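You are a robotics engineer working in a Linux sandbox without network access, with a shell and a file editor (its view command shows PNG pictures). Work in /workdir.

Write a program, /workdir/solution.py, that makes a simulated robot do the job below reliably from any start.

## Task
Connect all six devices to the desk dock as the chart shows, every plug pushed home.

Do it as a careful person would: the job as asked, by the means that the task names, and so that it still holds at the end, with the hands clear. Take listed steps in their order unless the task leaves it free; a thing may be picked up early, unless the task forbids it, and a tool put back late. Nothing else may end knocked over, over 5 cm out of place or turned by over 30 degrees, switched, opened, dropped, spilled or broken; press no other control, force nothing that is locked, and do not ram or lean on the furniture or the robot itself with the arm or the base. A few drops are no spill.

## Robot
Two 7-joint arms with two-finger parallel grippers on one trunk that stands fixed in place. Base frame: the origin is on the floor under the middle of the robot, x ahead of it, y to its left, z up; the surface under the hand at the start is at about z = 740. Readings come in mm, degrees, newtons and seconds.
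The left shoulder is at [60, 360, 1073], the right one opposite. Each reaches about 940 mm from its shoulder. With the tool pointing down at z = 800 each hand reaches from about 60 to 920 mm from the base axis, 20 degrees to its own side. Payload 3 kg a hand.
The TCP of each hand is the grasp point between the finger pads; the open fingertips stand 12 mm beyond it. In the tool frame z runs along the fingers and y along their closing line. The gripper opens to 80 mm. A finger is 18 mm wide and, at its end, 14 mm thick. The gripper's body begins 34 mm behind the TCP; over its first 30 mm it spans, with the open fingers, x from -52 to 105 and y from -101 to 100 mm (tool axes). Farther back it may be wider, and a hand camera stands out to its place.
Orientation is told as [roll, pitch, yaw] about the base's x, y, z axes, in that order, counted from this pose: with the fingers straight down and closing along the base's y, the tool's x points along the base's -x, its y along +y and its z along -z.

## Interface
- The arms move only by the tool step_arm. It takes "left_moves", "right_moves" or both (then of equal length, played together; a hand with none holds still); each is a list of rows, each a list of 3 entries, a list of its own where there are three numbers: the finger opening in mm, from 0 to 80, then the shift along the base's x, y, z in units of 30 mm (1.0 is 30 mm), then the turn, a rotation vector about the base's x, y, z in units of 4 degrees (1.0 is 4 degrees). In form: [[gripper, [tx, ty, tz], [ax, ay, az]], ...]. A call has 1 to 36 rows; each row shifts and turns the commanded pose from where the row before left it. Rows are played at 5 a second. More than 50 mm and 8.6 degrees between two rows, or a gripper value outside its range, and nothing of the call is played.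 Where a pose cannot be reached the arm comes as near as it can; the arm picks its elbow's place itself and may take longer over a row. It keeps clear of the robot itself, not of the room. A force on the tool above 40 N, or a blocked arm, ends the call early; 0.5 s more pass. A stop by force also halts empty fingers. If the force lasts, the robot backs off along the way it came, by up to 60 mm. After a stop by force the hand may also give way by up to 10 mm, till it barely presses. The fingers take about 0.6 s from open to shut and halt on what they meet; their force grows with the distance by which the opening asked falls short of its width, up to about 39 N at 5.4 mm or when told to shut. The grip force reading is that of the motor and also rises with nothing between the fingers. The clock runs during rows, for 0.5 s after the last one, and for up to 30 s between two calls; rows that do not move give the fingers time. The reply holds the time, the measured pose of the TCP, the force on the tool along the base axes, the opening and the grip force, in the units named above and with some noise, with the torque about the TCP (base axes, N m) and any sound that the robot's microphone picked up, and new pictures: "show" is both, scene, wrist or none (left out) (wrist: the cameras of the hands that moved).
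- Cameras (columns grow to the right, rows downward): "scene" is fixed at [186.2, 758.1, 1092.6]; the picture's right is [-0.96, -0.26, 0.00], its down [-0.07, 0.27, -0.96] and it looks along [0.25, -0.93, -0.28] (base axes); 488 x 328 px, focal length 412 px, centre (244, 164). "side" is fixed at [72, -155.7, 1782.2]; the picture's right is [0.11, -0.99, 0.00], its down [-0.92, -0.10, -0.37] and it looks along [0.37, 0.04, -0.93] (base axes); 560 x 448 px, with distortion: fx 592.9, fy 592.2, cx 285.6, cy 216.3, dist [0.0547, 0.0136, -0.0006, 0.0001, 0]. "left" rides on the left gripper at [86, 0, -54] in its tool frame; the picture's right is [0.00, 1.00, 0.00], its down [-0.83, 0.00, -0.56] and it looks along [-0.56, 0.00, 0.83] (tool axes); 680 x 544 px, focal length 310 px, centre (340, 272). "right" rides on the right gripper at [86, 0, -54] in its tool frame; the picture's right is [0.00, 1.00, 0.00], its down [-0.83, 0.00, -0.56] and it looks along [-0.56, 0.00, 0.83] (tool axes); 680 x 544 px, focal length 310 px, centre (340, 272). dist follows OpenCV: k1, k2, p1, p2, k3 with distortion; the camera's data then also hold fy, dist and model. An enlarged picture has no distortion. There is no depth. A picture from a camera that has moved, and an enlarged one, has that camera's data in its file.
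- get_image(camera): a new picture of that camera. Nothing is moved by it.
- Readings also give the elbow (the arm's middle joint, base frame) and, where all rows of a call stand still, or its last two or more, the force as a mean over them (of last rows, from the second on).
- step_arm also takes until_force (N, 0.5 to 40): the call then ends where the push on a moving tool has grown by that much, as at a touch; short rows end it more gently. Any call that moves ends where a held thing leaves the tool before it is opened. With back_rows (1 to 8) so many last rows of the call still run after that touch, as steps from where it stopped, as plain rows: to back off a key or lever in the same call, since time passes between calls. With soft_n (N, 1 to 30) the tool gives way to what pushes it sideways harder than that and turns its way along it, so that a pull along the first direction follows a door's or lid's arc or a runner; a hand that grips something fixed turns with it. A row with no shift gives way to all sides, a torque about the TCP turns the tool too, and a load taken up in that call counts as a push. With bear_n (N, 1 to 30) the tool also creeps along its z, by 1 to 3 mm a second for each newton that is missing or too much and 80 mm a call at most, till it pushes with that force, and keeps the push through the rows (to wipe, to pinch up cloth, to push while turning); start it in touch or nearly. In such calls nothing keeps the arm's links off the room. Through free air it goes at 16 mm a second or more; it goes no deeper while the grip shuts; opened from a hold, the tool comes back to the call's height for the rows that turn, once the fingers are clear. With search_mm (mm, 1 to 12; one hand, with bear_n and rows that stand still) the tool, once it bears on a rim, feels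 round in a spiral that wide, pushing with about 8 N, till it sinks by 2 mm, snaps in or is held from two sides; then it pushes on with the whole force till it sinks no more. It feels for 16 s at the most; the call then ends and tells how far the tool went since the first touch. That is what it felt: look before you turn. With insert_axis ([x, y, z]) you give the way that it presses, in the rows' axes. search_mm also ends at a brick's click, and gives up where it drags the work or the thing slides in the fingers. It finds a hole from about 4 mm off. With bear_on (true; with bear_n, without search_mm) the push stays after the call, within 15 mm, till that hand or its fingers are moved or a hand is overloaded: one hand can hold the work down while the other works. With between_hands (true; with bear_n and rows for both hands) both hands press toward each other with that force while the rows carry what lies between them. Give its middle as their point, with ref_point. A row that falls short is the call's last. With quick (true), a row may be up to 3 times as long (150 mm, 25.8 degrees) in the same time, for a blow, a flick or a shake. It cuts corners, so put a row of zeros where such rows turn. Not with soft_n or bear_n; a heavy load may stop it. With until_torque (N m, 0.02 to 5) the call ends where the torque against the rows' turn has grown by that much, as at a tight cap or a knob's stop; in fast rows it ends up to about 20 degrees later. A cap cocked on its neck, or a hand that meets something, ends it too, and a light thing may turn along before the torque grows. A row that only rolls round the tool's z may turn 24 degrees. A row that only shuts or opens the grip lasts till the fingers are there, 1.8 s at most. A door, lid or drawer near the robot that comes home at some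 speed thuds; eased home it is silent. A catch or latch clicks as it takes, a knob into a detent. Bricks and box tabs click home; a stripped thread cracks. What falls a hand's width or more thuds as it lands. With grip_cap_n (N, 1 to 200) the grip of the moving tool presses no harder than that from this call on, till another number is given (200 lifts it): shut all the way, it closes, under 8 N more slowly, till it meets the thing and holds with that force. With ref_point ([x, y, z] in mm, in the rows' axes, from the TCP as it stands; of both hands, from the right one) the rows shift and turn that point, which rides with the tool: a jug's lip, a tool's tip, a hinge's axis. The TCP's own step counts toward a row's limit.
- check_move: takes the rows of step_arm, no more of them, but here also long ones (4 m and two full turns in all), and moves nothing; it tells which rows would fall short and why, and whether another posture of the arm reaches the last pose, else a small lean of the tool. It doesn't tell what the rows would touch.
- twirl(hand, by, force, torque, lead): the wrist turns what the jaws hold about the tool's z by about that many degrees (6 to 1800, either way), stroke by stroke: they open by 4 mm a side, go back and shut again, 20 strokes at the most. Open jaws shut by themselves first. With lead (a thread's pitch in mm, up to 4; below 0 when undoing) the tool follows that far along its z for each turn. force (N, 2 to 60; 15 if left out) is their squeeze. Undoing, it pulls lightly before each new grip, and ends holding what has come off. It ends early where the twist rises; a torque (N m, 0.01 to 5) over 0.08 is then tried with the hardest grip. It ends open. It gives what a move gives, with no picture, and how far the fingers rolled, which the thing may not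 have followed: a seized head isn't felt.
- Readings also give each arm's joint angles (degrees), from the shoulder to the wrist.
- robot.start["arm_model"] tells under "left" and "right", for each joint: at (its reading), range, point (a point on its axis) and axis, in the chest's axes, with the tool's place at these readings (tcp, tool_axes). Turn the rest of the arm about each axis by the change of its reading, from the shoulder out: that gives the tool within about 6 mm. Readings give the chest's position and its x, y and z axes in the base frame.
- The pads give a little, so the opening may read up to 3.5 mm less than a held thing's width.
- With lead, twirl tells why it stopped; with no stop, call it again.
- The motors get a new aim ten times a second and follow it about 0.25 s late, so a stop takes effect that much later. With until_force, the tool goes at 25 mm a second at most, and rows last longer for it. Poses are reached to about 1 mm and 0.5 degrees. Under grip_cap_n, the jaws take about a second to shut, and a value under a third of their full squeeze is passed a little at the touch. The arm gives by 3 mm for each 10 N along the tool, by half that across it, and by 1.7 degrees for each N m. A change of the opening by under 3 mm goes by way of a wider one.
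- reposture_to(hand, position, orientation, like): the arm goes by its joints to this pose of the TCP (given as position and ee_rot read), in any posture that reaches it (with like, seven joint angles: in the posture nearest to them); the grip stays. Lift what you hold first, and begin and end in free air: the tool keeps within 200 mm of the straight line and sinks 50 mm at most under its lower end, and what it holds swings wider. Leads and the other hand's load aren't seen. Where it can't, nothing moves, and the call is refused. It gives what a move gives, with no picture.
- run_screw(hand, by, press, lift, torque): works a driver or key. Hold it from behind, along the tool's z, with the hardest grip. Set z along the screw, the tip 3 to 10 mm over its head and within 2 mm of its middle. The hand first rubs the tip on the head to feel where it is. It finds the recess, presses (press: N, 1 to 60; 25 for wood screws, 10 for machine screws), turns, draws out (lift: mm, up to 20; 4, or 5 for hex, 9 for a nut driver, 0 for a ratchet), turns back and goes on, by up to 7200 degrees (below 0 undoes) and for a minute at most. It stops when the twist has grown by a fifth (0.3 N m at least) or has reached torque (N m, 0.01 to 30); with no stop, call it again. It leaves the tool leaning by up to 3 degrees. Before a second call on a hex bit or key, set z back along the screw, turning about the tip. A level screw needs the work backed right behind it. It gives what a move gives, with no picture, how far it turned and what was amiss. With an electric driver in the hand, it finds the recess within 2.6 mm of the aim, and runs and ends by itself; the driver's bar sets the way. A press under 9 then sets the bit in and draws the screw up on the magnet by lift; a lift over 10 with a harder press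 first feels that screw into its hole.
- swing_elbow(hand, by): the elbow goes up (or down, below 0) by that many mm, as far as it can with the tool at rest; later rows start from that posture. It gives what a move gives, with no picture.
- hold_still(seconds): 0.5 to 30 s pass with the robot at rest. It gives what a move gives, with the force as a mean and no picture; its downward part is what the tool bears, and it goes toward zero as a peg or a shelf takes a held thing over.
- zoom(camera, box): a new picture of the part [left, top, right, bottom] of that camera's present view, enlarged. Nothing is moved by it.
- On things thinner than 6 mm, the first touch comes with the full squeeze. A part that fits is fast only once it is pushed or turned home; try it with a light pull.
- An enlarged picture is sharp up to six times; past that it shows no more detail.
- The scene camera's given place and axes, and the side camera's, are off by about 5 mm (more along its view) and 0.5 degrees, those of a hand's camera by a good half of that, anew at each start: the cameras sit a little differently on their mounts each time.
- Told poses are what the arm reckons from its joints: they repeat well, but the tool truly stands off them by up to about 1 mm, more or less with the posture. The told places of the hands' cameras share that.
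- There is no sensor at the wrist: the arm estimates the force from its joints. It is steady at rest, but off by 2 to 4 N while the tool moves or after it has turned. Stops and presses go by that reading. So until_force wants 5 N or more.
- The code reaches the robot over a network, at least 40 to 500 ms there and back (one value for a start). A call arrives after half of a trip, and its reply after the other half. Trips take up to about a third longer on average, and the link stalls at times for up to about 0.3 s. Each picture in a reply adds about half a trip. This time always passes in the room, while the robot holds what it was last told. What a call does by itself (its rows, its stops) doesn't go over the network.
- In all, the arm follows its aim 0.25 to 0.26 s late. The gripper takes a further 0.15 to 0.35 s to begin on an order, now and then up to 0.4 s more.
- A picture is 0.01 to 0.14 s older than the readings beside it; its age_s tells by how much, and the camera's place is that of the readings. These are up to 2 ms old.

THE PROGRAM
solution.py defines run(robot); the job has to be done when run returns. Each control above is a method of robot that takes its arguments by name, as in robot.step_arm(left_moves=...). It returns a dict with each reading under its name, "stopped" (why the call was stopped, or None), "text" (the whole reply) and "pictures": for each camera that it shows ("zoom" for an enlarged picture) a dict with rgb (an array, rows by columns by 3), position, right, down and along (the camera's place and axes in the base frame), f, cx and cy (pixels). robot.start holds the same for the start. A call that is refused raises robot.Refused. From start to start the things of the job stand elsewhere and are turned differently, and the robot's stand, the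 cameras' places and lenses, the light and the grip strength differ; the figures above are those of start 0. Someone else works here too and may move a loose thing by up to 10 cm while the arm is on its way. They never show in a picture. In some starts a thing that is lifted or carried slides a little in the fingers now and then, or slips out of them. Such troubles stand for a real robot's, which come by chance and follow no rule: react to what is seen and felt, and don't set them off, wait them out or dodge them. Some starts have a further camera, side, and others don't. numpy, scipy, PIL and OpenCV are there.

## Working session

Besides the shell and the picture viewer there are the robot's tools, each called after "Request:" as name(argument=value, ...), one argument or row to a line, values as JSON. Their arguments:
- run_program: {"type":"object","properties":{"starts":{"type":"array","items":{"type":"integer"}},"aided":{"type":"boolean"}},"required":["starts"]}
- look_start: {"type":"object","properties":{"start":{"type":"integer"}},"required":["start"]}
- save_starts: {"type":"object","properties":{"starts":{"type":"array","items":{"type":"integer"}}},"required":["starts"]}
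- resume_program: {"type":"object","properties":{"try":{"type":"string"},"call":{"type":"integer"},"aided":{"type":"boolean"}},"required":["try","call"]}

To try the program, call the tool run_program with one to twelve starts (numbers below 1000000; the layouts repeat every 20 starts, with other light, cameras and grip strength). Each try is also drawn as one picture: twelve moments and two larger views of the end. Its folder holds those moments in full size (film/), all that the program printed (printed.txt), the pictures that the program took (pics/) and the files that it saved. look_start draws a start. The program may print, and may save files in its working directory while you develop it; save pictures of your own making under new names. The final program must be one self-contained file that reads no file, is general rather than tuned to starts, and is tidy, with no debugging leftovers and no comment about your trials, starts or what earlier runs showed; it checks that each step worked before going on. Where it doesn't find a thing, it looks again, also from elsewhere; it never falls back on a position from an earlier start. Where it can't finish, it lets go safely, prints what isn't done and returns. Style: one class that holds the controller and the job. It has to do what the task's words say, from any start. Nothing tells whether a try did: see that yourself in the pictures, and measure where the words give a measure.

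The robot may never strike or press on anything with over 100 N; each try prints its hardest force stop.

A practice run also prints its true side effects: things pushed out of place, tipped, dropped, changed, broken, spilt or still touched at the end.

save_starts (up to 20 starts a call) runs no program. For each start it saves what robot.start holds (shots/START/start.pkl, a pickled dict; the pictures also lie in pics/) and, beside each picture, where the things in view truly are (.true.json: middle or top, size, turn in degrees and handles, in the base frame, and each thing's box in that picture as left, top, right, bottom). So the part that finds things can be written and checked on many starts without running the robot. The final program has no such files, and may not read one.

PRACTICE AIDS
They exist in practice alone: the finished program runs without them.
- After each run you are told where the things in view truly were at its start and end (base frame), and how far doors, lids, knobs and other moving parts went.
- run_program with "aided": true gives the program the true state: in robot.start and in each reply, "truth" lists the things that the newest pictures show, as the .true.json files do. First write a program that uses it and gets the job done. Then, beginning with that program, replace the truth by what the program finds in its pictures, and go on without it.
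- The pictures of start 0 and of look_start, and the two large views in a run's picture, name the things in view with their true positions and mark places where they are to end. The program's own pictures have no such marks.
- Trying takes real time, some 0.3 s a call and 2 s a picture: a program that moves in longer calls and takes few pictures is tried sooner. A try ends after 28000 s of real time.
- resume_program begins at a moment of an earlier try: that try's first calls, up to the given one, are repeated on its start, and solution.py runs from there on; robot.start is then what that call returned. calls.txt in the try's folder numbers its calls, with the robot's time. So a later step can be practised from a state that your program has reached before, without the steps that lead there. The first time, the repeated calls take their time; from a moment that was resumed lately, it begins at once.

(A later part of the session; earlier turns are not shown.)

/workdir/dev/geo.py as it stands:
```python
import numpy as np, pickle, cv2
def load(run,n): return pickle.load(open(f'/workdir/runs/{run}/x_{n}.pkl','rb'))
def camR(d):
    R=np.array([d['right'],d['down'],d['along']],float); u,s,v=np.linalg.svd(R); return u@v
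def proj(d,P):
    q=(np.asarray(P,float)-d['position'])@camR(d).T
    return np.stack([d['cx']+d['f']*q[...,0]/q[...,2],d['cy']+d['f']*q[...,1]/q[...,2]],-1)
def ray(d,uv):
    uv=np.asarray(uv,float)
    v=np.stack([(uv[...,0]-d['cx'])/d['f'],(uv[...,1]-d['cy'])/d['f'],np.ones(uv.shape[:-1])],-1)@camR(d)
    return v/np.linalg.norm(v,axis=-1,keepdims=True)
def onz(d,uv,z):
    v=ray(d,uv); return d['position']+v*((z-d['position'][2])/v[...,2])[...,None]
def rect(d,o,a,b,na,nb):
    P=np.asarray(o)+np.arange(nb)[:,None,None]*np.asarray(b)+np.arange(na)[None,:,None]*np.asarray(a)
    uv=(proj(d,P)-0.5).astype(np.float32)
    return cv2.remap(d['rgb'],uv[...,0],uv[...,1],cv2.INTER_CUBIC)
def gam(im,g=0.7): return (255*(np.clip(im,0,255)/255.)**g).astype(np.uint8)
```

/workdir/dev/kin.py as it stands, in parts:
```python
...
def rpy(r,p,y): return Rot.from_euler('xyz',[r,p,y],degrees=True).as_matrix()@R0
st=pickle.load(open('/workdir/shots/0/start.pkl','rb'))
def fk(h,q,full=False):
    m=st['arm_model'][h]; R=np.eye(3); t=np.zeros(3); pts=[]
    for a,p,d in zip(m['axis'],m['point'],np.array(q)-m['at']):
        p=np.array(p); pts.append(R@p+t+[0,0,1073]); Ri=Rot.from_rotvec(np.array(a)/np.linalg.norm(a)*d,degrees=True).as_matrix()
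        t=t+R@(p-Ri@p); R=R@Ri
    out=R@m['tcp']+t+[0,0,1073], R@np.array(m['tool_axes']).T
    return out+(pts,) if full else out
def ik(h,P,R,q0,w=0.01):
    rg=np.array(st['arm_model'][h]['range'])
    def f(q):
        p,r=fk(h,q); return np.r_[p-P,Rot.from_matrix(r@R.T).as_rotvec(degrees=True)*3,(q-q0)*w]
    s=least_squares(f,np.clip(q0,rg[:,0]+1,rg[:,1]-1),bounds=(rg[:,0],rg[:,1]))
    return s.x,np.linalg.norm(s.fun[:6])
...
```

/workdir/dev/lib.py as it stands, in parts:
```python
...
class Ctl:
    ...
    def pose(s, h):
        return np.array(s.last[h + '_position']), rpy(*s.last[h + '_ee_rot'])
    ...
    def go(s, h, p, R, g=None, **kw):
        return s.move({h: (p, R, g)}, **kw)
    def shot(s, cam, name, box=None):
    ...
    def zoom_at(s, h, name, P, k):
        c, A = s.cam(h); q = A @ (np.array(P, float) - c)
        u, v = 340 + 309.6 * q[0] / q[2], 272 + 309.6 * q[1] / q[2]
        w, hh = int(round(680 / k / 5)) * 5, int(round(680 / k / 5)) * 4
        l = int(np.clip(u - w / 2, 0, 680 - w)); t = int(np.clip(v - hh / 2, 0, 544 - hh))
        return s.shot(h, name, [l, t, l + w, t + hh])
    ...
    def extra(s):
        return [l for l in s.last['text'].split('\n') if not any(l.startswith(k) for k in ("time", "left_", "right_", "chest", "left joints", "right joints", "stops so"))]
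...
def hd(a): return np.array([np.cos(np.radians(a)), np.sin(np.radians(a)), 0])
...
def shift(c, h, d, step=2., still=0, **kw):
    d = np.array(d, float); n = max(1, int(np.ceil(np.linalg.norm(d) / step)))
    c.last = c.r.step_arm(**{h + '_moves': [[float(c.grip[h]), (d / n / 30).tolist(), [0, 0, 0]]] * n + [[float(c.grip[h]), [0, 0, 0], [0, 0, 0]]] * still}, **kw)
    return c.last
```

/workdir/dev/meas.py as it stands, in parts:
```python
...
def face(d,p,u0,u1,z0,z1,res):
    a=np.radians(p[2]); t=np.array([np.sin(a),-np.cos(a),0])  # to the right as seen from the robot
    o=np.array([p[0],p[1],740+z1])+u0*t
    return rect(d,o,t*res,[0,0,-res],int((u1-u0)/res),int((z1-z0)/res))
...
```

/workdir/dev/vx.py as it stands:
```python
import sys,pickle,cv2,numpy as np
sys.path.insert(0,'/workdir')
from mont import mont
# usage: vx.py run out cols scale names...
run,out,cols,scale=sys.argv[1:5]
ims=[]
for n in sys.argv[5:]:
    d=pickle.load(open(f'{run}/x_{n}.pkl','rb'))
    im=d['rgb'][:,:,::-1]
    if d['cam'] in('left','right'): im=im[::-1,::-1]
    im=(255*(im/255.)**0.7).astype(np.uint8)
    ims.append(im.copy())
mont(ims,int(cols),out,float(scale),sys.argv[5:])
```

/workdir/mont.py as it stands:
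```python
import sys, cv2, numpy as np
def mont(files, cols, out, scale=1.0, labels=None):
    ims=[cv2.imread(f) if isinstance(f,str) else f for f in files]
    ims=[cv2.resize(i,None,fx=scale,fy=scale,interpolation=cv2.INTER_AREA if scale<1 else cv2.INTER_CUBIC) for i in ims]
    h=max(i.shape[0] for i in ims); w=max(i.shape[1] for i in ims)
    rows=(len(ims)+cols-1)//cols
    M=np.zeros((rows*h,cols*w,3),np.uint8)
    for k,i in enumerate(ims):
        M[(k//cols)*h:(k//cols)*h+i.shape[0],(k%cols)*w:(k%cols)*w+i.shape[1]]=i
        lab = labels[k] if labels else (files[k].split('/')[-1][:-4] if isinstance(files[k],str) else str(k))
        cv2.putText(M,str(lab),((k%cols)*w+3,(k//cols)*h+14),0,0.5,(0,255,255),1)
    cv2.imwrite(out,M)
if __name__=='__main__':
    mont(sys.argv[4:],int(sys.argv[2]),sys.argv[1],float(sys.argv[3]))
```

```bash
cd /workdir; cat > dev/k2.py <<'E'
from kin import *
np.set_printoptions(suppress=True,precision=0,linewidth=200)
for h in ('left','right'):
    m=st['arm_model'][h]; print(h,m['range']); 
print(np.array(fk('right',np.zeros(7),True)[2]), fk('right',np.zeros(7))[0])
print(np.array(st['arm_model']['right']['axis']).round(2).tolist())
# wrist bend in the elbow-up posture
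for h,sy in(('right',-360),('left',360)):
  for th in (-18,-32):
    print(h,th)
    for x in (350,420,500,580,650):
        o=[]
        for dy in (-200,-100,0,100,200,300,400,500,600,700) if h=='right' else ():
            y=sy+dy
            q,e=ik(h,np.array([x,y,756.]),rpy(0,th,0),np.array([np.degrees(np.arctan2(dy,x-100)),25,0,140,0,-20,0.]),0.05)
            el=fk(h,q,True)[2][3]
            o.append(f'{y}:e{e:.0f} q5{q[4]:.0f} q6{q[5]:.0f} el{el[1]:.0f}|')
        if o: print(x,*o)
E
cd dev; python k2.py
```

```text
left [[-164.0, 164.0], [-99.0, 99.0], [-164.0, 164.0], [6.0, 174.0], [-164.0, 164.0], [-33.0, 179.0], [-209.0, 119.0]]
right [[-164.0, 164.0], [-99.0, 99.0], [-164.0, 164.0], [6.0, 174.0], [-164.0, 164.0], [-33.0, 179.0], [-209.0, 119.0]]
[[  60. -360. 1073.]
 [  60. -360. 1073.]
 [  60. -360. 1389.]
 [ 142. -360. 1389.]
 [  60. -360. 1773.]
 [  60. -360. 1773.]
 [ -28. -360. 1880.]] [ -28. -360. 1980.]
[[0.0, 0.0, 1.0], [0.07, 1.0, 0.0], [-0.08, 0.01, 1.0], [0.06, 1.0, -0.0], [0.87, -0.05, -0.48], [0.06, 1.0, -0.0], [-0.0, -0.0, -1.0]]
right -18
350 -560:e0 q5-32 q6-26 el-524| -460:e4 q5-4 q6-33 el-485| -360:e14 q59 q6-33 el-380| -260:e4 q54 q6-33 el-235| -160:e0 q532 q6-26 el-196| -60:e0 q536 q6-11 el-142| 40:e0 q523 q62 el-113| 140:e0 q514 q613 el-91| 240:e0 q58 q625 el-67| 340:e0 q53 q640 el-46|
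420 -560:e0 q5-27 q6-19 el-515| -460:e0 q5-14 q6-27 el-442| -360:e0 q5-0 q6-31 el-360| -260:e0 q514 q6-27 el-278| -160:e0 q527 q6-19 el-205| -60:e0 q527 q6-7 el-146| 40:e0 q518 q64 el-113| 140:e0 q511 q615 el-88| 240:e0 q56 q627 el-67| 340:e0 q52 q644 el-51|
500 -560:e0 q5-19 q6-11 el-510| -460:e0 q5-12 q6-18 el-437| -360:e0 q5-0 q6-20 el-360| -260:e0 q512 q6-18 el-282| -160:e0 q519 q6-11 el-210| -60:e0 q518 q6-2 el-155| 40:e0 q513 q67 el-119| 140:e0 q58 q618 el-93| 240:e0 q54 q631 el-72| 340:e1 q5-1 q655 el-73|
580 -560:e0 q5-11 q6-4 el-501| -460:e0 q5-8 q6-9 el-434| -360:e0 q5-0 q6-10 el-360| -260:e0 q58 q6-9 el-286| -160:e0 q511 q6-4 el-219| -60:e0 q511 q64 el-167| 40:e0 q58 q613 el-130| 140:e0 q55 q624 el-103| 240:e0 q52 q639 el-86| 340:e31 q5-0 q650 el-94|
650 -560:e0 q5-7 q64 el-490| -460:e0 q5-4 q6-1 el-429| -360:e0 q5-0 q6-2 el-360| -260:e0 q54 q6-1 el-291| -160:e0 q57 q64 el-230| -60:e0 q56 q610 el-180| 40:e0 q55 q619 el-143| 140:e0 q52 q631 el-117| 240:e4 q5-1 q653 el-119| 340:e63 q5-0 q643 el-109|
right -32
350 -560:e7 q5-5 q6-33 el-626| -460:e35 q5-1 q6-33 el-591| -360:e52 q50 q6-33 el-360| -260:e35 q51 q6-33 el-129| -160:e7 q55 q6-33 el-94| -60:e0 q562 q6-33 el-117| 40:e0 q537 q6-5 el-85| 140:e0 q521 q68 el-72| 240:e0 q59 q621 el-55| 340:e0 q5-0 q636 el-39|
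420 -560:e4 q5-7 q6-33 el-602| -460:e26 q5-1 q6-33 el-539| -360:e36 q50 q6-33 el-360| -260:e26 q51 q6-33 el-181| -160:e4 q57 q6-33 el-118| -60:e0 q554 q6-27 el-119| 40:e0 q533 q6-6 el-74| 140:e0 q519 q67 el-60| 240:e0 q58 q620 el-48| 340:e0 q5-2 q637 el-40|
500 -560:e0 q5-31 q6-33 el-528| -460:e11 q5-1 q6-33 el-496| -360:e18 q50 q6-33 el-360| -260:e11 q51 q6-33 el-224| -160:e0 q531 q6-33 el-192| -60:e0 q540 q6-19 el-117| 40:e0 q527 q6-4 el-74| 140:e0 q515 q68 el-58| 240:e0 q55 q622 el-50| 340:e0 q5-5 q643 el-55|
580 -560:e0 q5-26 q6-24 el-524| -460:e0 q5-14 q6-31 el-443| -360:e0 q5-0 q6-33 el-360| -260:e0 q514 q6-31 el-277| -160:e0 q526 q6-24 el-196| -60:e0 q528 q6-13 el-123| 40:e0 q520 q6-1 el-83| 140:e0 q510 q611 el-67| 240:e0 q51 q627 el-64| 340:e19 q5-2 q646 el-91|
650 -560:e0 q5-20 q6-16 el-522| -460:e0 q5-11 q6-22 el-442| -360:e0 q5-0 q6-24 el-360| -260:e0 q511 q6-22 el-278| -160:e0 q520 q6-16 el-198| -60:e0 q519 q6-7 el-135| 40:e0 q513 q64 el-99| 140:e0 q55 q616 el-85| 240:e0 q5-4 q635 el-93| 340:e51 q5-1 q638 el-106|
left -18
left -32
```

```bash
cd /workdir; cat > dev/k3.py <<'E'
from kin import *
import sys
np.set_printoptions(suppress=True,precision=0,linewidth=200)
rng=np.random.default_rng(0)
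for h,P,th,yaw in (('right',[450,-300,756],-32,0),('right',[520,-250,778],-32,0),('left',[420,330,756],-31,0)):
    rg=np.array(st['arm_model'][h]['range']); S=[]
    for k in range(120):
        q,e=ik(h,np.array(P,float),rpy(0,th,yaw),rng.uniform(rg[:,0],rg[:,1]),0.001)
        if e<.5:
            if q[1]<0: q=q+[-180*np.sign(q[0]),-2*q[1],-180*np.sign(q[2]),0,0,0,0]
            pts=fk(h,q,True)[2]; S.append((np.degrees(np.arctan2(pts[3][1]-pts[0][1],pts[3][2]-pts[0][2])),q,pts[3],pts[5]))
    S.sort(key=lambda s:(s[1][3]<50,abs(s[1][4])>90,s[0])); print(h,P); last=None
    for s in S:
        if last is None or abs(s[0]-last)>12: print(round(s[0]),s[1],s[2],s[3]); last=s[0]
E
cd dev; python k3.py
```

```text
right [450, -300, 756]
-107 [-104.   99.   56.  159. -154.   72.   65.] [  55. -672.  978.] [ 308. -380.  911.]
-92 [ -94.   85.   60.  158. -149.   64.   78.] [ 108. -683. 1061.] [ 324. -386.  922.]
-80 [ -87.   73.   62.  156. -146.   57.   88.] [ 149. -669. 1129.] [ 338. -388.  930.]
-63 [ -77.   58.   61.  154. -144.   47.  102.] [ 194. -626. 1207.] [ 356. -386.  941.]
-44 [ -64.   43.   55.  152. -146.   37.  119.] [ 230. -554. 1273.] [ 376. -377.  954.]
-12 [ -27.   25.   29.  147. -156.   24. -209.] [ 256. -415. 1328.] [ 406. -343.  972.]
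2 [  -0.   22.    7.  146. -164.   21. -191.] [ 255. -351. 1335.] [ 413. -317.  977.]
40 [  68.   35.  -44.  146.  164.   21. -128.] [ 198. -169. 1300.] [ 387. -231.  960.]
53 [  83.   45.  -52.  148.  154.   26. -106.] [ 155. -111. 1262.] [ 361. -216.  945.]
66 [ 96.  57. -57. 150. 148.  33. -87.] [ 101.  -65. 1207.] [ 336. -212.  929.]
82 [108.  74. -59. 153. 144.  44. -66.] [  28.  -38. 1117.] [ 310. -219.  913.]
96 [117.  88. -58. 155. 145.  53. -53.] [ -22.  -45. 1043.] [ 296. -229.  904.]
109 [125.  99. -55. 157. 147.  60. -42.] [-61. -72. 976.] [ 285. -241.  897.]
right [520, -250, 778]
-105 [ -84.   99.   68.  149. -144.   75.   72.] [ 171. -657.  994.] [ 388. -334.  939.]
-76 [ -72.   72.   68.  145. -135.   58.   90.] [ 228. -632. 1139.] [ 411. -338.  954.]
-62 [ -66.   60.   65.  144. -132.   49.   99.] [ 248. -595. 1200.] [ 422. -337.  961.]
-47 [ -58.   49.   60.  142. -131.   40.  108.] [ 261. -549. 1248.] [ 433. -334.  968.]
-30 [ -45.   38.   49.  140. -132.   30.  119.] [ 270. -483. 1290.] [ 446. -327.  976.]
3 [   0.   25.    9.  134. -145.   14. -209.] [ 269. -346. 1324.] [ 476. -293.  994.]
19 [  30.   27.  -15.  131. -163.    8. -180.] [ 257. -274. 1319.] [ 485. -250. 1000.]
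38 [  59.   34.  -36.  131.  163.    8. -129.] [ 221. -185. 1297.] [ 458. -182.  983.]
51 [ 78.  44. -48. 135. 143.  15. -97.] [ 175. -121. 1264.] [ 419. -163.  959.]
64 [ 91.  56. -57. 138. 134.  25. -76.] [ 125.  -73. 1215.] [ 393. -164.  943.]
76 [100.  69. -63. 141. 132.  35. -63.] [  77.  -44. 1153.] [ 376. -172.  932.]
92 [110.  86. -66. 144. 132.  49. -49.] [  25.  -36. 1061.] [ 361. -184.  923.]
105 [116.  99. -66. 146. 135.  58. -40.] [ -6. -51. 990.] [ 353. -194.  918.]
left [420, 330, 756]
-110 [129.  99. -50. 162. 152.  64. -43.] [-80.  83. 971.] [259. 270. 900.]
-76 [105.  68. -58. 158. 148.  44. -77.] [  49.   44. 1154.] [296. 244. 923.]
-57 [  89.   49.  -56.  155.  152.   33. -101.] [ 132.   94. 1248.] [328. 244. 942.]
-40 [  71.   34.  -49.  152.  161.   25. -126.] [ 189.  168. 1303.] [358. 259. 960.]
12 [ -28.   22.   26.  152. -164.   24. -203.] [ 242.  417. 1338.] [383. 364. 975.]
45 [ -71.   40.   55.  156. -151.   35.  119.] [ 202.  566. 1283.] [350. 407. 955.]
57 [ -81.   50.   59.  157. -148.   41.  106.] [ 172.  616. 1242.] [334. 414. 946.]
69 [ -90.   62.   60.  159. -147.   48.   94.] [ 133.  657. 1187.] [318. 418. 936.]
84 [ -99.   76.   59.  161. -149.   56.   79.] [  78.  684. 1109.] [299. 416. 925.]
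97 [-108.   88.   56.  162. -152.   64.   67.] [  26.  683. 1035.] [284. 411. 915.]
```

```bash
cd /workdir; cat > dev/e8.py <<'E'
def run(robot):
    c = Ctl(robot); c.quiet = 1
    def rep(h, tag, p=None):
        print(tag, 't', c.last['time'], np.round(c.last[h + '_joint angles']).astype(int).tolist(), 'el', np.round(c.last[h + '_elbow']).astype(int).tolist(), 'err', None if p is None else round(float(np.linalg.norm(c.pose(h)[0] - p)), 1), [e for e in c.extra() if 'head pan' not in e])
    def seq(h, pts, th):
        for x, y, z, a in pts:
            c.go(h, [x, y, z], rpy(0, th, a), 30, still=1); rep(h, (x, y, z, a), np.array([x, y, z]))
    def repo(h, p, o, like):
        try:
            c.last = robot.reposture_to(hand=h, position=p, orientation=o, like=like); rep(h, 'repo', np.array(p))
        except robot.Refused as e: print('refused', e)
    c.go('left', [450, 400, 1150], rpy(0, 0, 0))
    P = [(430, -320, 850, 0), (430, -320, 775, 0), (430, -320, 775, 30), (430, -320, 775, -30), (430, -320, 800, 0), (520, -250, 790, 0), (550, -250, 790, 0), (480, -180, 790, 0), (450, -300, 950, 0)]
    repo('right', [450, -300, 1000], [0, -32, 0], [96, 57, -57, 150, 148, 33, -87])
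    seq('right', P, -32)
    repo('right', [450, -300, 1000], [0, -32, 0], [-50, 35, 48, 148, -148, 30, 115])
    seq('right', P, -32)
    repo('right', [450, -380, 1100], [0, 0, 0], [0, 0, 0, 130, 0, 40, 0])
    c.go('right', [350, -420, 1300], rpy(0, 20, 0)); rep('right', 'park')
    c.go('left', [450, -200, 1000], rpy(0, -32, 0)); rep('left', 'cross')
    seq('left', P[:8], -32)
E
cat dev/lib.py dev/e8.py > solution.py
```

```text
(no output)
```

Request:
run_program(
  starts=[35],
  aided=true,
)

```text
start 35: the program ran to its end; ended at 67 s after 32 calls; force stops 0; side effects: none; picture: runs/012_start35/film.png
truly, at the start (base frame, mm): yellow lead middle [465.0, 45.0, 742.0]; yellow plug middle [590.0, -141.0, 747.0], turned -90.0 degrees; yellow plug middle [590.0, 230.0, 747.0], turned -90.0 degrees; blue lead middle [494.0, 13.0, 742.0]; blue plug middle [588.0, -103.0, 745.0], turned -90.0 degrees; blue plug middle [588.0, 128.0, 745.0], turned -90.0 degrees; black lead middle [523.0, -9.0, 744.0]; black plug middle [563.0, -68.0, 745.0], turned -86.0 degrees; green lead middle [506.0, -334.0, 743.0]; green plug middle [579.0, -301.0, 745.0], turned -100.0 degrees; green plug middle [563.0, -391.0, 745.0], turned -100.0 degrees; red lead middle [482.0, -332.0, 742.0]; red plug middle [570.0, -213.0, 745.0], turned -88.0 degrees; red plug middle [579.0, -444.0, 745.0], turned -88.0 degrees; white lead middle [451.0, -359.0, 742.0]; white plug middle [579.0, -175.0, 745.0], turned -91.0 degrees
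truly, at the end (base frame, mm): yellow lead middle [465.0, 45.0, 742.0]; yellow plug middle [590.0, -141.0, 747.0], turned -90.0 degrees; yellow plug middle [590.0, 230.0, 747.0], turned -90.0 degrees; blue lead middle [494.0, 13.0, 742.0]; blue plug middle [588.0, -103.0, 745.0], turned -90.0 degrees; blue plug middle [588.0, 128.0, 745.0], turned -90.0 degrees; black lead middle [523.0, -9.0, 744.0]; black plug middle [563.0, -68.0, 745.0], turned -86.0 degrees; green lead middle [506.0, -334.0, 743.0]; green plug middle [579.0, -301.0, 745.0], turned -100.0 degrees; green plug middle [563.0, -391.0, 745.0], turned -100.0 degrees; red lead middle [482.0, -332.0, 742.0]; red plug middle [570.0, -213.0, 745.0], turned -88.0 degrees; red plug middle [579.0, -444.0, 745.0], turned -88.0 degrees; white lead middle [451.0, -359.0, 742.0]; white plug middle [579.0, -175.0, 745.0], turned -91.0 degrees
 [130, -109, 1270] err 0.5 []
(430, -320, 775, 30) t 13.1 [-91, -48, 114, 159, 136, 52, -122] el [138, -105, 1261] err 0.2 []
(430, -320, 775, -30) t 15.8 [-93, -47, 129, 145, 151, 7, -72] el [137, -98, 1251] err 1.0 []
(430, -320, 800, 0) t 17.8 [-78, -50, 114, 158, 142, 32, -87] el [80, -86, 1250] err 1.2 []
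(520, -250, 790, 0) t 19.4 [-88, -53, 121, 139, 133, 24, -77] el [123, -79, 1227] err 0.5 []
(550, -250, 790, 0) t 20.5 [-93, -54, 123, 135, 128, 24, -74] el [146, -82, 1221] err 0.9 []
(480, -180, 790, 0) t 22.1 [-81, -50, 126, 138, 135, 14, -71] el [82, -81, 1241] err 1.4 []
(450, -300, 950, 0) t 24.4 [-24, -19, 53, 163, 86, -1, -55] el [37, -277, 1388] err 0.5 []
refused it found no way there; nothing moved
(430, -320, 850, 0) t 26.5 [-74, -32, 102, 158, 137, 18, -98] el [87, -164, 1332] err 0.6 []
(430, -320, 775, 0) t 28.1 [-87, -47, 120, 155, 150, 30, -99] el [119, -98, 1259] err 0.4 []
(430, -320, 775, 30) t 30.2 [-88, -51, 113, 160, 136, 54, -118] el [127, -93, 1248] err 0.8 []
(430, -320, 775, -30) t 33.0 [-91, -48, 128, 146, 148, 8, -67] el [130, -91, 1244] err 0.4 []
(430, -320, 800, 0) t 34.9 [-76, -53, 113, 158, 141, 34, -85] el [69, -78, 1238] err 0.7 []
(520, -250, 790, 0) t 36.5 [-87, -56, 120, 140, 131, 26, -73] el [115, -72, 1216] err 1.0 []
(550, -250, 790, 0) t 37.6 [-90, -58, 120, 136, 128, 26, -71] el [133, -71, 1206] err 1.0 []
(480, -180, 790, 0) t 39.2 [-78, -52, 124, 139, 132, 16, -67] el [71, -75, 1232] err 0.5 []
(450, -300, 950, 0) t 41.4 [-37, -28, 66, 163, 90, 9, -55] el [12, -229, 1368] err 0.9 []
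repo t 44.5 [-4, -29, 1, 143, 0, 66, -3] el [-22, -354, 1389] err 0.4 []
park t 46.5 [-6, -30, -2, 112, -4, 118, -9] el [-26, -355, 1388] err None []
cross t 51.3 [25, 26, 40, 104, -59, 53, 96] el [217, 228, 1327] err None []
(430, -320, 850, 0) t 53.3 [46, 56, 30, 75, -68, 58, 102] el [242, 114, 1188] err 0.9 []
(430, -320, 775, 0) t 55.4 [47, 65, 29, 71, -73, 55, 106] el [247, 102, 1143] err 0.7 []
(430, -320, 775, 30) t 57.4 [56, 76, 27, 46, -61, 76, 119] el [208, 69, 1081] err 1.0 []
(430, -320, 775, -30) t 60.2 [40, 62, 29, 80, -81, 35, 86] el [273, 128, 1160] err 0.7 []
(430, -320, 800, 0) t 62.1 [46, 62, 30, 72, -72, 56, 105] el [247, 106, 1158] err 0.6 []
(520, -250, 790, 0) t 63.7 [37, 59, 26, 79, -74, 47, 102] el [284, 144, 1173] err 0.7 []
(550, -250, 790, 0) t 64.9 [37, 62, 26, 74, -72, 47, 97] el [290, 144, 1158] err 0.6 []
(480, -180, 790, 0) t 66.5 [32, 47, 26, 100, -80, 42, 113] el [279, 179, 1234] err 0.5 []
```

```bash
cd /workdir; cat > dev/e9.py <<'E'
def run(robot):
    c = Ctl(robot); c.quiet = 1
    def carry(h, face, yaw, back, top, d, turn):
        P = np.array([face[0], face[1], 740 + top - 20.]) + hd(yaw) * back; R = rpy(0, 0, yaw)
        c.go(h, P + Z * 110, R, 80, still=1); c.go(h, P + Z * 40, R, still=1); c.zoom_at(h, 'over' + h, P + Z * 20, 2)
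        c.go(h, P, R, step=8, still=2); print('down', c.last['stopped'], c.last[h + '_wrist_force'])
        c.go(h, P, R, 0, still=5); print('grip', c.last[h + '_gripper_width'], c.last[h + '_grasp_force'], c.last[h + '_wrist_force'])
        c.go(h, P + Z * 70, R, step=15, still=4); print('up', c.last[h + '_mean force'], c.last[h + '_wrist_torque'], c.last[h + '_gripper_width'])
        c.shot('scene', 'held' + h)
        R = rpy(0, 0, yaw + turn); P = P + d
        c.go(h, P + Z * 70, R, step=20); c.go(h, P + Z * 8, R, step=15)
        c.go(h, P - Z * .5, R, step=3, still=3); print('set', c.last[h + '_mean force'], c.extra())
        c.go(h, P, R, 80, still=4); c.go(h, P + Z * 120, R)
    carry('left', [551.96, 318], -4.76, 35, 132, [-10, 80, 0], 35)
    carry('right', [530, -460], 3, 45, 78, [10, -60, 0], -3)
    h = 'left'; R = rpy(0, -25, 0)
    c.go(h, [450, 120, 950], R, 0); c.go(h, [465, 120, 775], R, still=1)
    for k in range(9):
        shift(c, h, [10, 0, 0], 4, still=2); print(c.pose(h)[0], c.last[h + '_mean force'], c.extra())
        if c.last[h + '_mean force'][0] < -12: break
    shift(c, h, [-30, 0, 0], 10); c.go(h, [450, 120, 950], R); c.go(h, [550, 250, 1040], rpy(0, 20, 0), 80); c.shot(h, 'end')
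E
cat dev/lib.py dev/e9.py > solution.py; python dev/vx.py runs/003_start1 v/a.png 3 0.8 mic_w spk_w proj_w
```

```text
(no output)
```

Request:
run_program(
  starts=[1],
  aided=true,
)

```text
start 1: the program ran to its end; ended at 60 s after 39 calls; force stops 3, the hardest at 40 N; side effects: none; picture: runs/013_start1/film.png
truly, at the start (base frame, mm): yellow lead middle [307.0, 144.0, 742.0]; yellow plug middle [443.0, -34.0, 747.0], turned -86.0 degrees; yellow plug middle [421.0, 336.0, 747.0], turned -87.0 degrees; blue lead middle [430.0, 151.0, 742.0]; blue plug middle [511.0, 38.0, 745.0], turned -83.0 degrees; blue plug middle [483.0, 267.0, 745.0], turned -83.0 degrees; black lead middle [388.0, 102.0, 744.0]; black plug middle [415.0, 36.0, 746.0], turned -98.0 degrees; green lead middle [418.0, -257.0, 743.0]; green plug middle [477.0, -202.0, 745.0], turned -82.0 degrees; green plug middle [490.0, -294.0, 745.0], turned -82.0 degrees; red lead middle [392.0, -251.0, 742.0]; red plug middle [513.0, -166.0, 745.0], turned -106.0 degrees; red plug middle [449.0, -388.0, 745.0], turned -106.0 degrees; white lead middle [318.0, -281.0, 742.0]; white plug middle [410.0, -77.0, 745.0], turned -81.0 degrees
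truly, at the end (base frame, mm): yellow lead middle [307.0, 144.0, 742.0]; yellow plug middle [443.0, -34.0, 747.0], turned -86.0 degrees; yellow plug middle [421.0, 336.0, 747.0], turned -87.0 degrees; blue lead middle [430.0, 151.0, 742.0]; blue plug middle [511.0, 38.0, 745.0], turned -83.0 degrees; blue plug middle [483.0, 267.0, 745.0], turned -83.0 degrees; black lead middle [435.0, 113.0, 746.0]; black plug middle [418.0, 36.0, 745.0], turned -121.0 degrees; green lead middle [418.0, -257.0, 743.0]; green plug middle [477.0, -202.0, 745.0], turned -82.0 degrees; green plug middle [490.0, -294.0, 745.0], turned -82.0 degrees; red lead middle [392.0, -251.0, 742.0]; red plug middle [513.0, -166.0, 745.0], turned -106.0 degrees; red plug middle [449.0, -388.0, 745.0], turned -106.0 degrees; white lead middle [318.0, -281.0, 742.0]; white plug middle [410.0, -77.0, 745.0], turned -81.0 degrees
down None [0.4, 0.8, 2.0]
grip 71.9 42.8 [1.2, -0.7, 1.2]
up [-0.97, -0.69, -4.28] [0.07, -0.24, -0.07] 71.9
set [2.9, 2.03, 1.66] []
move right [ 574.9 -457.6  838. ] got [ 576.4 -457.9  867.5] [0.3, 0.0, 2.8] F [-0.4, -1.1, -1.8] w 80.0 t 21.6 stopped in row 3 (right hand): the force on the tool passed its limit at 40 N (the readings are from after the stop); the commanded pose is now the measured one q [-6.5, 15.5, -4.1, 132.4, 2.6, 32.2, -15.5]
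    ['stopped in row 3 (right hand): the force on the tool passed its limit at 40 N (the readings are from after the stop); the commanded pose is now the measured one']
move right [ 574.9 -457.6  798. ] got [ 577.4 -460.3  856.2] [1.8, -0.8, 3.2] F [-0.1, -1.9, -0.6] w 80.0 t 23.2 stopped in row 4 (right hand): the force on the tool passed its limit at 40 N (the readings are from after the stop); the commanded pose is now the measured one q [-8.3, 17.0, -2.7, 132.3, 5.5, 30.4, -18.9]
    ['stopped in row 4 (right hand): the force on the tool passed its limit at 40 N (the readings are from after the stop); the commanded pose is now the measured one']
down stopped in row 4 (right hand): the force on the tool passed its limit at 40 N (the readings are from after the stop); the commanded pose is now the measured one [-0.1, -1.9, -0.6]
move right [ 574.9 -457.6  798. ] got [ 575.8 -458.9  828. ] [1.4, -0.4, 3.2] F [1.4, -3.8, -0.3] w 63.2 t 24.4 stopped in row 3 (right hand): the force on the tool passed its limit at 40 N (the readings are from after the stop); the commanded pose is now the measured one q [-8.2, 20.8, -2.6, 132.1, 5.2, 27.2, -18.4]
    ['stopped in row 3 (right hand): the force on the tool passed its limit at 40 N (the readings are from after the stop); the commanded pose is now the measured one']
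grip 63.2 5.2 [1.4, -3.8, -0.3]
up [1.17, -1.56, -1.05] [0.03, 0.22, -0.05] 0.0
set [1.82, -0.43, 0.51] []
[475.5 120.5 774.5] [-1.59, -2.09, 0.81] []
[484.4 119.9 774.8] [-2.54, -0.97, 0.52] []
[494.5 120.1 774.8] [-4.21, -0.07, 2.24] []
[504.9 120.5 774.8] [-2.81, -0.12, 2.11] []
[514.1 120.8 774.5] [-3.75, -2.27, 1.87] []
[524.1 120.5 774.3] [-4.5, -0.65, 2.49] []
[533.3 120.1 775.3] [-6.67, -0.23, 4.72] []
[542.9 120.  775.8] [-7.91, -1.86, 2.89] []
[544.2 119.7 775.8] [-28.42, 2.26, 7.2] []
```

View /workdir/v/a.png

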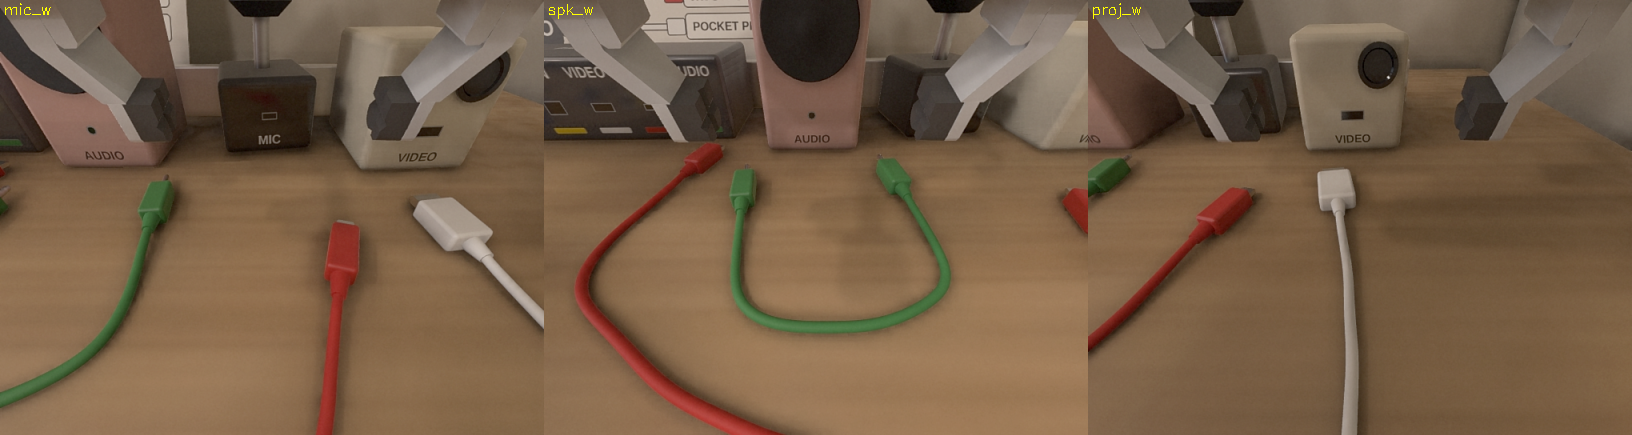

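View /workdir/runs/013_start1/film.png

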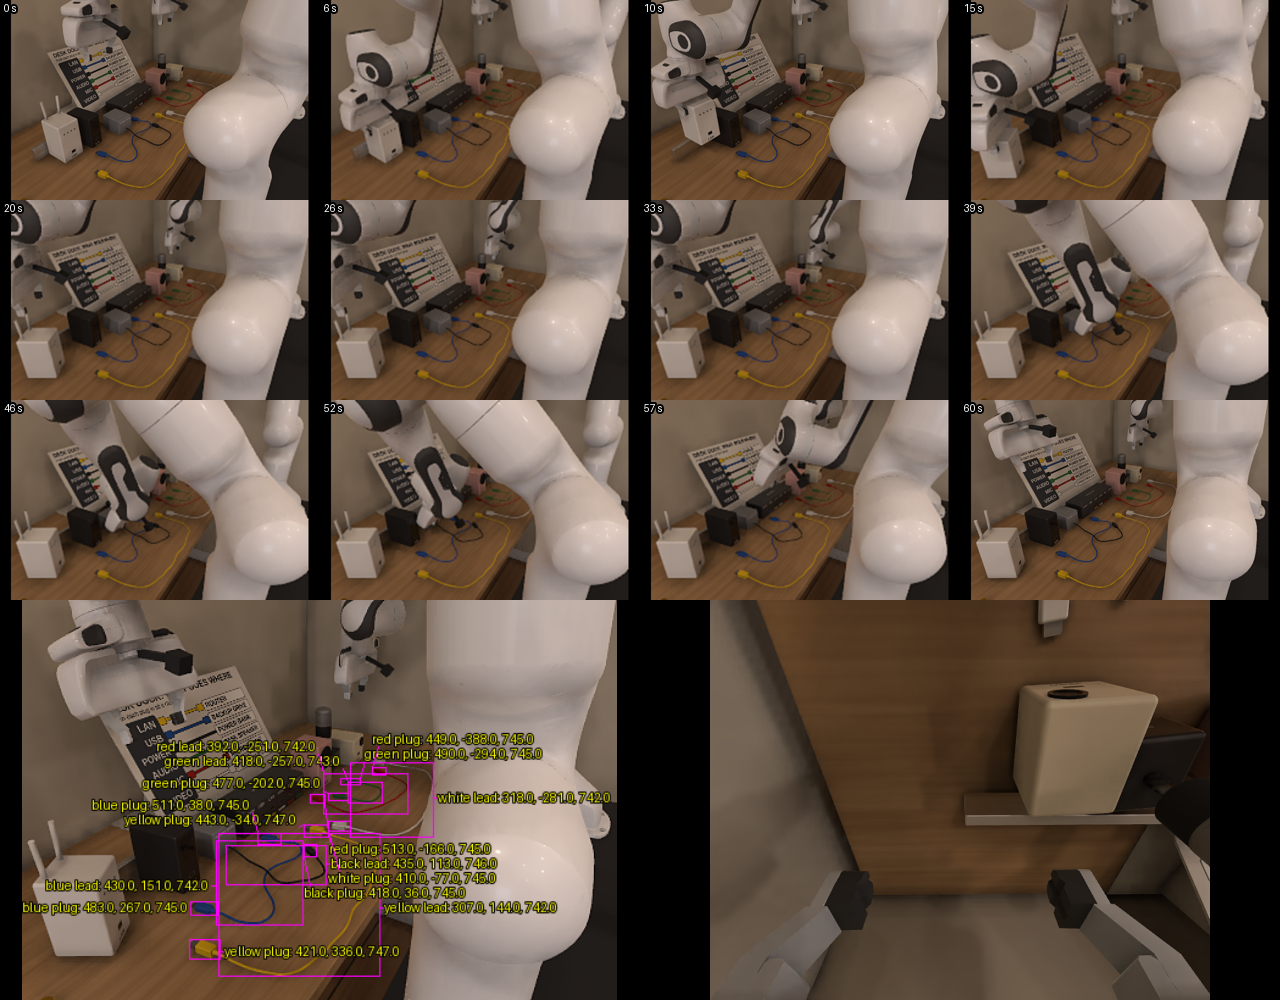

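```bash
cd /workdir; cat > dev/c1.py <<'E'
from geo import *
from kin import rpy
np.set_printoptions(suppress=True,precision=2,linewidth=200)
for s in range(20):
    st=pickle.load(open(f'/workdir/shots/{s}/start.pkl','rb'))
    o=[]
    for h in('left','right'):
        d=st['pictures'][h]; R=rpy(*st[h+'_ee_rot']); p=np.array(st[h+'_position'])
        o+= [d['rgb'].shape[:2],round(d['f'],1),(np.array(d['position'])-p)@R,np.array(d['along'])@R,[k for k in d if k not in('rgb','position','right','down','along','f','cx','cy','age_s')]]
    print(s,list(st['pictures']),*o[:5],o[6],np.round(st['left_position']),np.round(st['right_position']),st['chest position'])
E
cd dev; python c1.py; cd ..; python - <<'E'
import sys; sys.path.insert(0,'dev')
from geo import *
from mont import mont
ims=[];L=[]
for s in (20,22,25,29,34,36):
    for n in ('fal','fbl'):
        ims.append(gam(load(f's{s}',n)['rgb'][:,:,::-1]).copy()); L.append(f'{s}{n}')
mont(ims,4,'v/a.png',.6,L)
E
```

```text
0 ['scene', 'right', 'left', 'side'] (544, 680) 309.6 [ 87.   -0.4 -54.7] [-0.56  0.    0.83] [] 309.6 [ 578.  167. 1092.] [ 579. -389. 1074.] [0.0, -0.1, 1073.1]
1 ['scene', 'right', 'left', 'side'] (544, 680) 309.6 [ 85.4   1.  -54.7] [-0.56  0.    0.83] [] 309.6 [ 509.  198. 1060.] [ 571. -335. 1076.] [-0.1, 0.0, 1073.0]
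2 ['scene', 'right', 'left', 'side'] (544, 680) 309.6 [ 86.6    0.84 -54.9 ] [-0.56  0.    0.83] [] 309.6 [ 458.  326. 1021.] [ 672. -186. 1036.] [0.1, 0.0, 1072.9]
3 ['scene', 'right', 'left', 'side'] (544, 680) 309.6 [ 87.1   0.3 -54.8] [-0.56  0.    0.83] [] 309.6 [ 547.  120. 1050.] [ 454. -295. 1064.] [-0.2, -0.1, 1073.0]
4 ['scene', 'right', 'left', 'side'] (544, 680) 309.6 [ 86.9    1.05 -54.6 ] [-0.56 -0.    0.83] [] 309.6 [ 515.  183. 1013.] [ 490. -209. 1061.] [0.0, -0.0, 1072.8]
5 ['scene', 'right', 'left', 'side'] (544, 680) 309.6 [ 85.6  -0.8 -55. ] [-0.56  0.    0.83] [] 309.6 [ 665.  202. 1107.] [ 541. -204. 1064.] [-0.0, -0.0, 1073.2]
6 ['scene', 'right', 'left', 'side'] (544, 680) 309.6 [ 86.8   -0.45 -54.85] [-0.56  0.    0.83] [] 309.6 [ 536.  248. 1033.] [ 550. -240. 1081.] [-0.1, 0.1, 1073.0]
7 ['scene', 'right', 'left', 'side'] (544, 680) 309.6 [ 86.3    0.45 -54.7 ] [-0.56 -0.    0.83] [] 309.6 [ 468.  245. 1083.] [ 502. -205. 1029.] [-0.0, -0.0, 1073.0]
8 ['scene', 'right', 'left', 'side'] (544, 680) 309.6 [ 86.5  -1.4 -54.9] [-0.56 -0.    0.83] [] 309.6 [ 609.  313. 1092.] [ 580. -230. 1020.] [0.0, -0.0, 1072.9]
9 ['scene', 'right', 'left', 'side'] (544, 680) 309.6 [ 87.4   -0.05 -55.1 ] [-0.56  0.    0.83] [] 309.6 [ 490.  223. 1028.] [ 586. -230. 1038.] [-0.1, 0.0, 1073.1]
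10 ['scene', 'right', 'left', 'side'] (544, 680) 309.6 [ 85.8   -0.55 -54.6 ] [-0.56 -0.    0.83] [] 309.6 [ 511.  174. 1080.] [ 531. -246. 1095.] [-0.1, -0.1, 1073.0]
11 ['scene', 'right', 'left', 'side'] (544, 680) 309.6 [ 86.7    0.95 -54.7 ] [-0.56 -0.    0.83] [] 309.6 [ 466.  226. 1094.] [ 563. -212. 1017.] [0.1, 0.1, 1072.9]
12 ['scene', 'right', 'left', 'side'] (544, 680) 309.6 [ 85.5   0.6 -54.7] [-0.56  0.    0.83] [] 309.6 [ 569.  284. 1071.] [ 550. -306. 1033.] [0.1, -0.0, 1073.0]
13 ['scene', 'right', 'left', 'side'] (544, 680) 309.6 [ 85.1  -0.9 -55. ] [-0.56  0.    0.83] [] 309.6 [ 657.  179. 1034.] [ 616. -275. 1092.] [0.1, 0.1, 1073.0]
14 ['scene', 'right', 'left', 'side'] (544, 680) 309.6 [ 85.91  -0.85 -54.75] [-0.56  0.    0.83] [] 309.6 [ 432.  317. 1011.] [ 564. -111. 1056.] [0.1, 0.1, 1072.9]
15 ['scene', 'right', 'left', 'side'] (544, 680) 309.6 [ 87.3   0.4 -54.8] [-0.56  0.    0.83] [] 309.6 [ 407.   56. 1054.] [ 589. -348. 1099.] [0.0, -0.1, 1073.0]
16 ['scene', 'right', 'left', 'side'] (544, 680) 309.6 [ 85.1  -0.1 -54.8] [-0.56  0.    0.83] [] 309.6 [ 660.  208. 1103.] [ 623. -274. 1042.] [0.1, -0.0, 1072.9]
17 ['scene', 'right', 'left', 'side'] (544, 680) 309.6 [ 85.3   -0.25 -54.95] [-0.56 -0.    0.83] [] 309.6 [ 635.  220. 1088.] [ 574. -324. 1099.] [-0.0, -0.1, 1073.0]
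18 ['scene', 'right', 'left', 'side'] (544, 680) 309.6 [ 86.6   0.7 -54.6] [-0.56  0.    0.83] [] 309.6 [ 470.  217. 1031.] [ 548. -195. 1065.] [-0.0, 0.1, 1073.1]
19 ['scene', 'right', 'left', 'side'] (544, 680) 309.6 [ 85.8   -0.9  -54.95] [-0.56  0.    0.83] [] 309.6 [ 489.  226. 1080.] [ 603. -297. 1103.] [0.0, 0.1, 1073.0]
```

View /workdir/v/a.png

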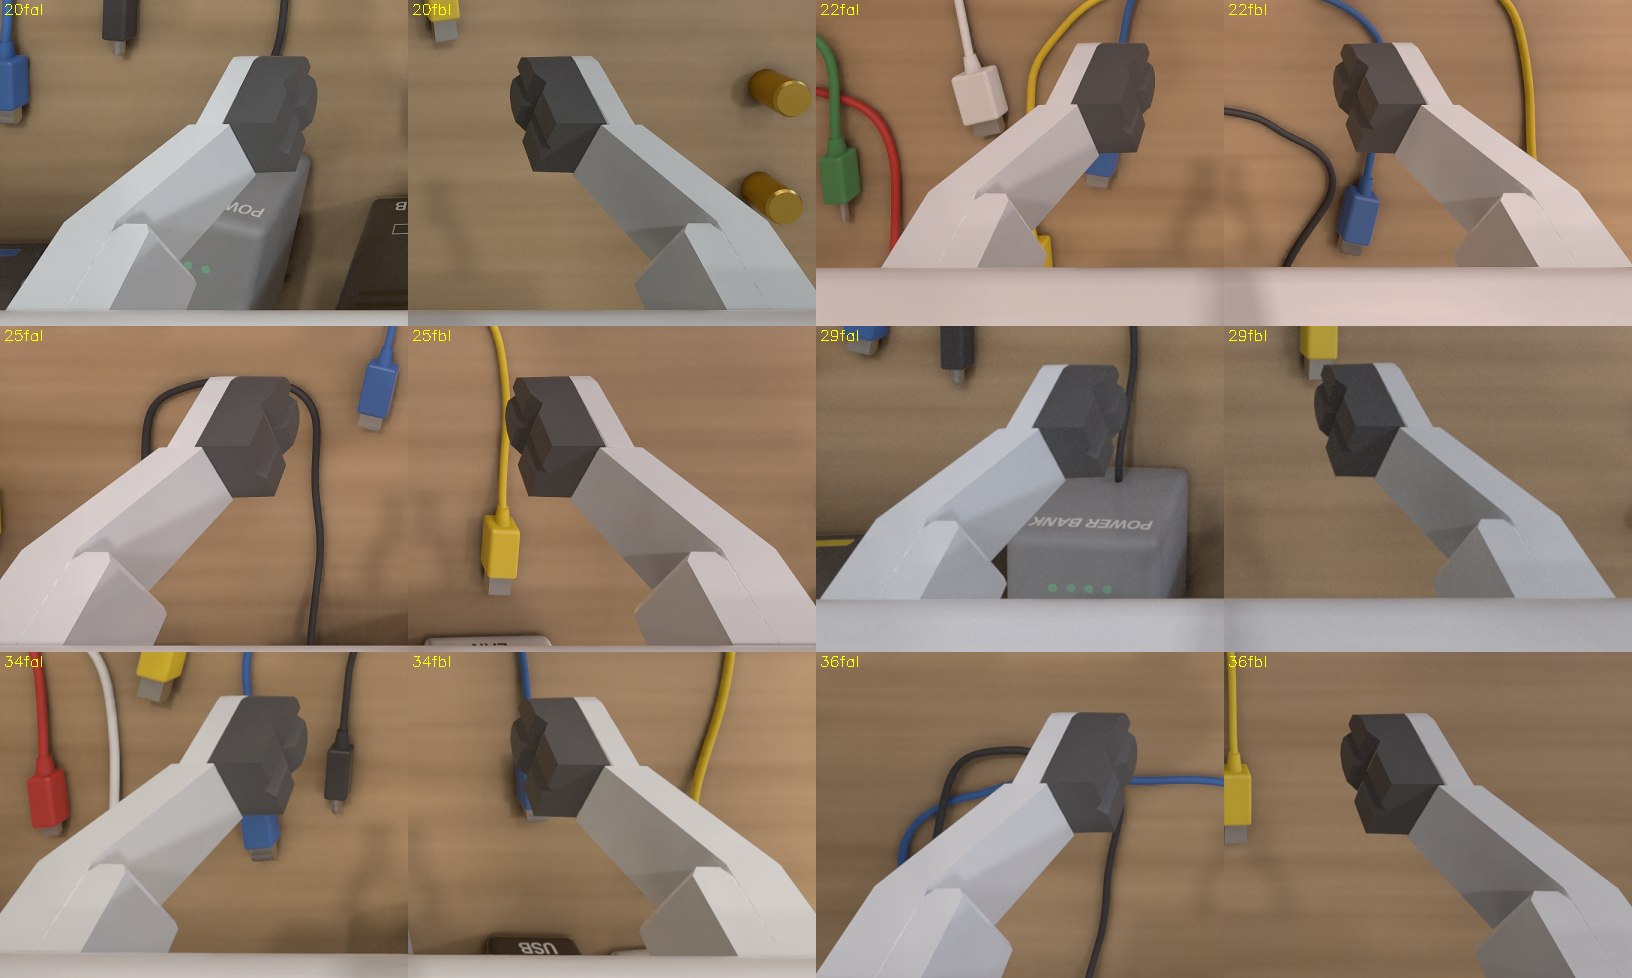

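```bash
cd /workdir; python - <<'E'
import sys; sys.path.insert(0,'dev')
from geo import *
from mont import mont
ims=[];L=[]
for n in ('fl80a','fl80b','fl40','fl16'):
    d=load('005_start1',n); print(n,d['box'],d['w'],d['f'],d['cx'],d['cy'])
    im=gam(d['rgb'][:,:,::-1]).copy()
    for k in range(0,680,50):
        cv2.line(im,(k,0),(k,6),(0,255,0),1); cv2.line(im,(0,k),(6,k),(0,255,0),1)
    ims.append(im); L.append(n)
mont(ims,2,'v/a.png',1.4,L)
E
```

```text
fl80a [120, 330, 290, 466] 80.0 1238.4 880.0 -232.0
fl80b [390, 330, 560, 466] 80.0 1238.4 -200.0 -232.0
fl40 [225, 330, 455, 514] 40.0 915.3 340.0 -171.5
fl16 [225, 330, 455, 514] 15.9 915.3 340.0 -171.5
```

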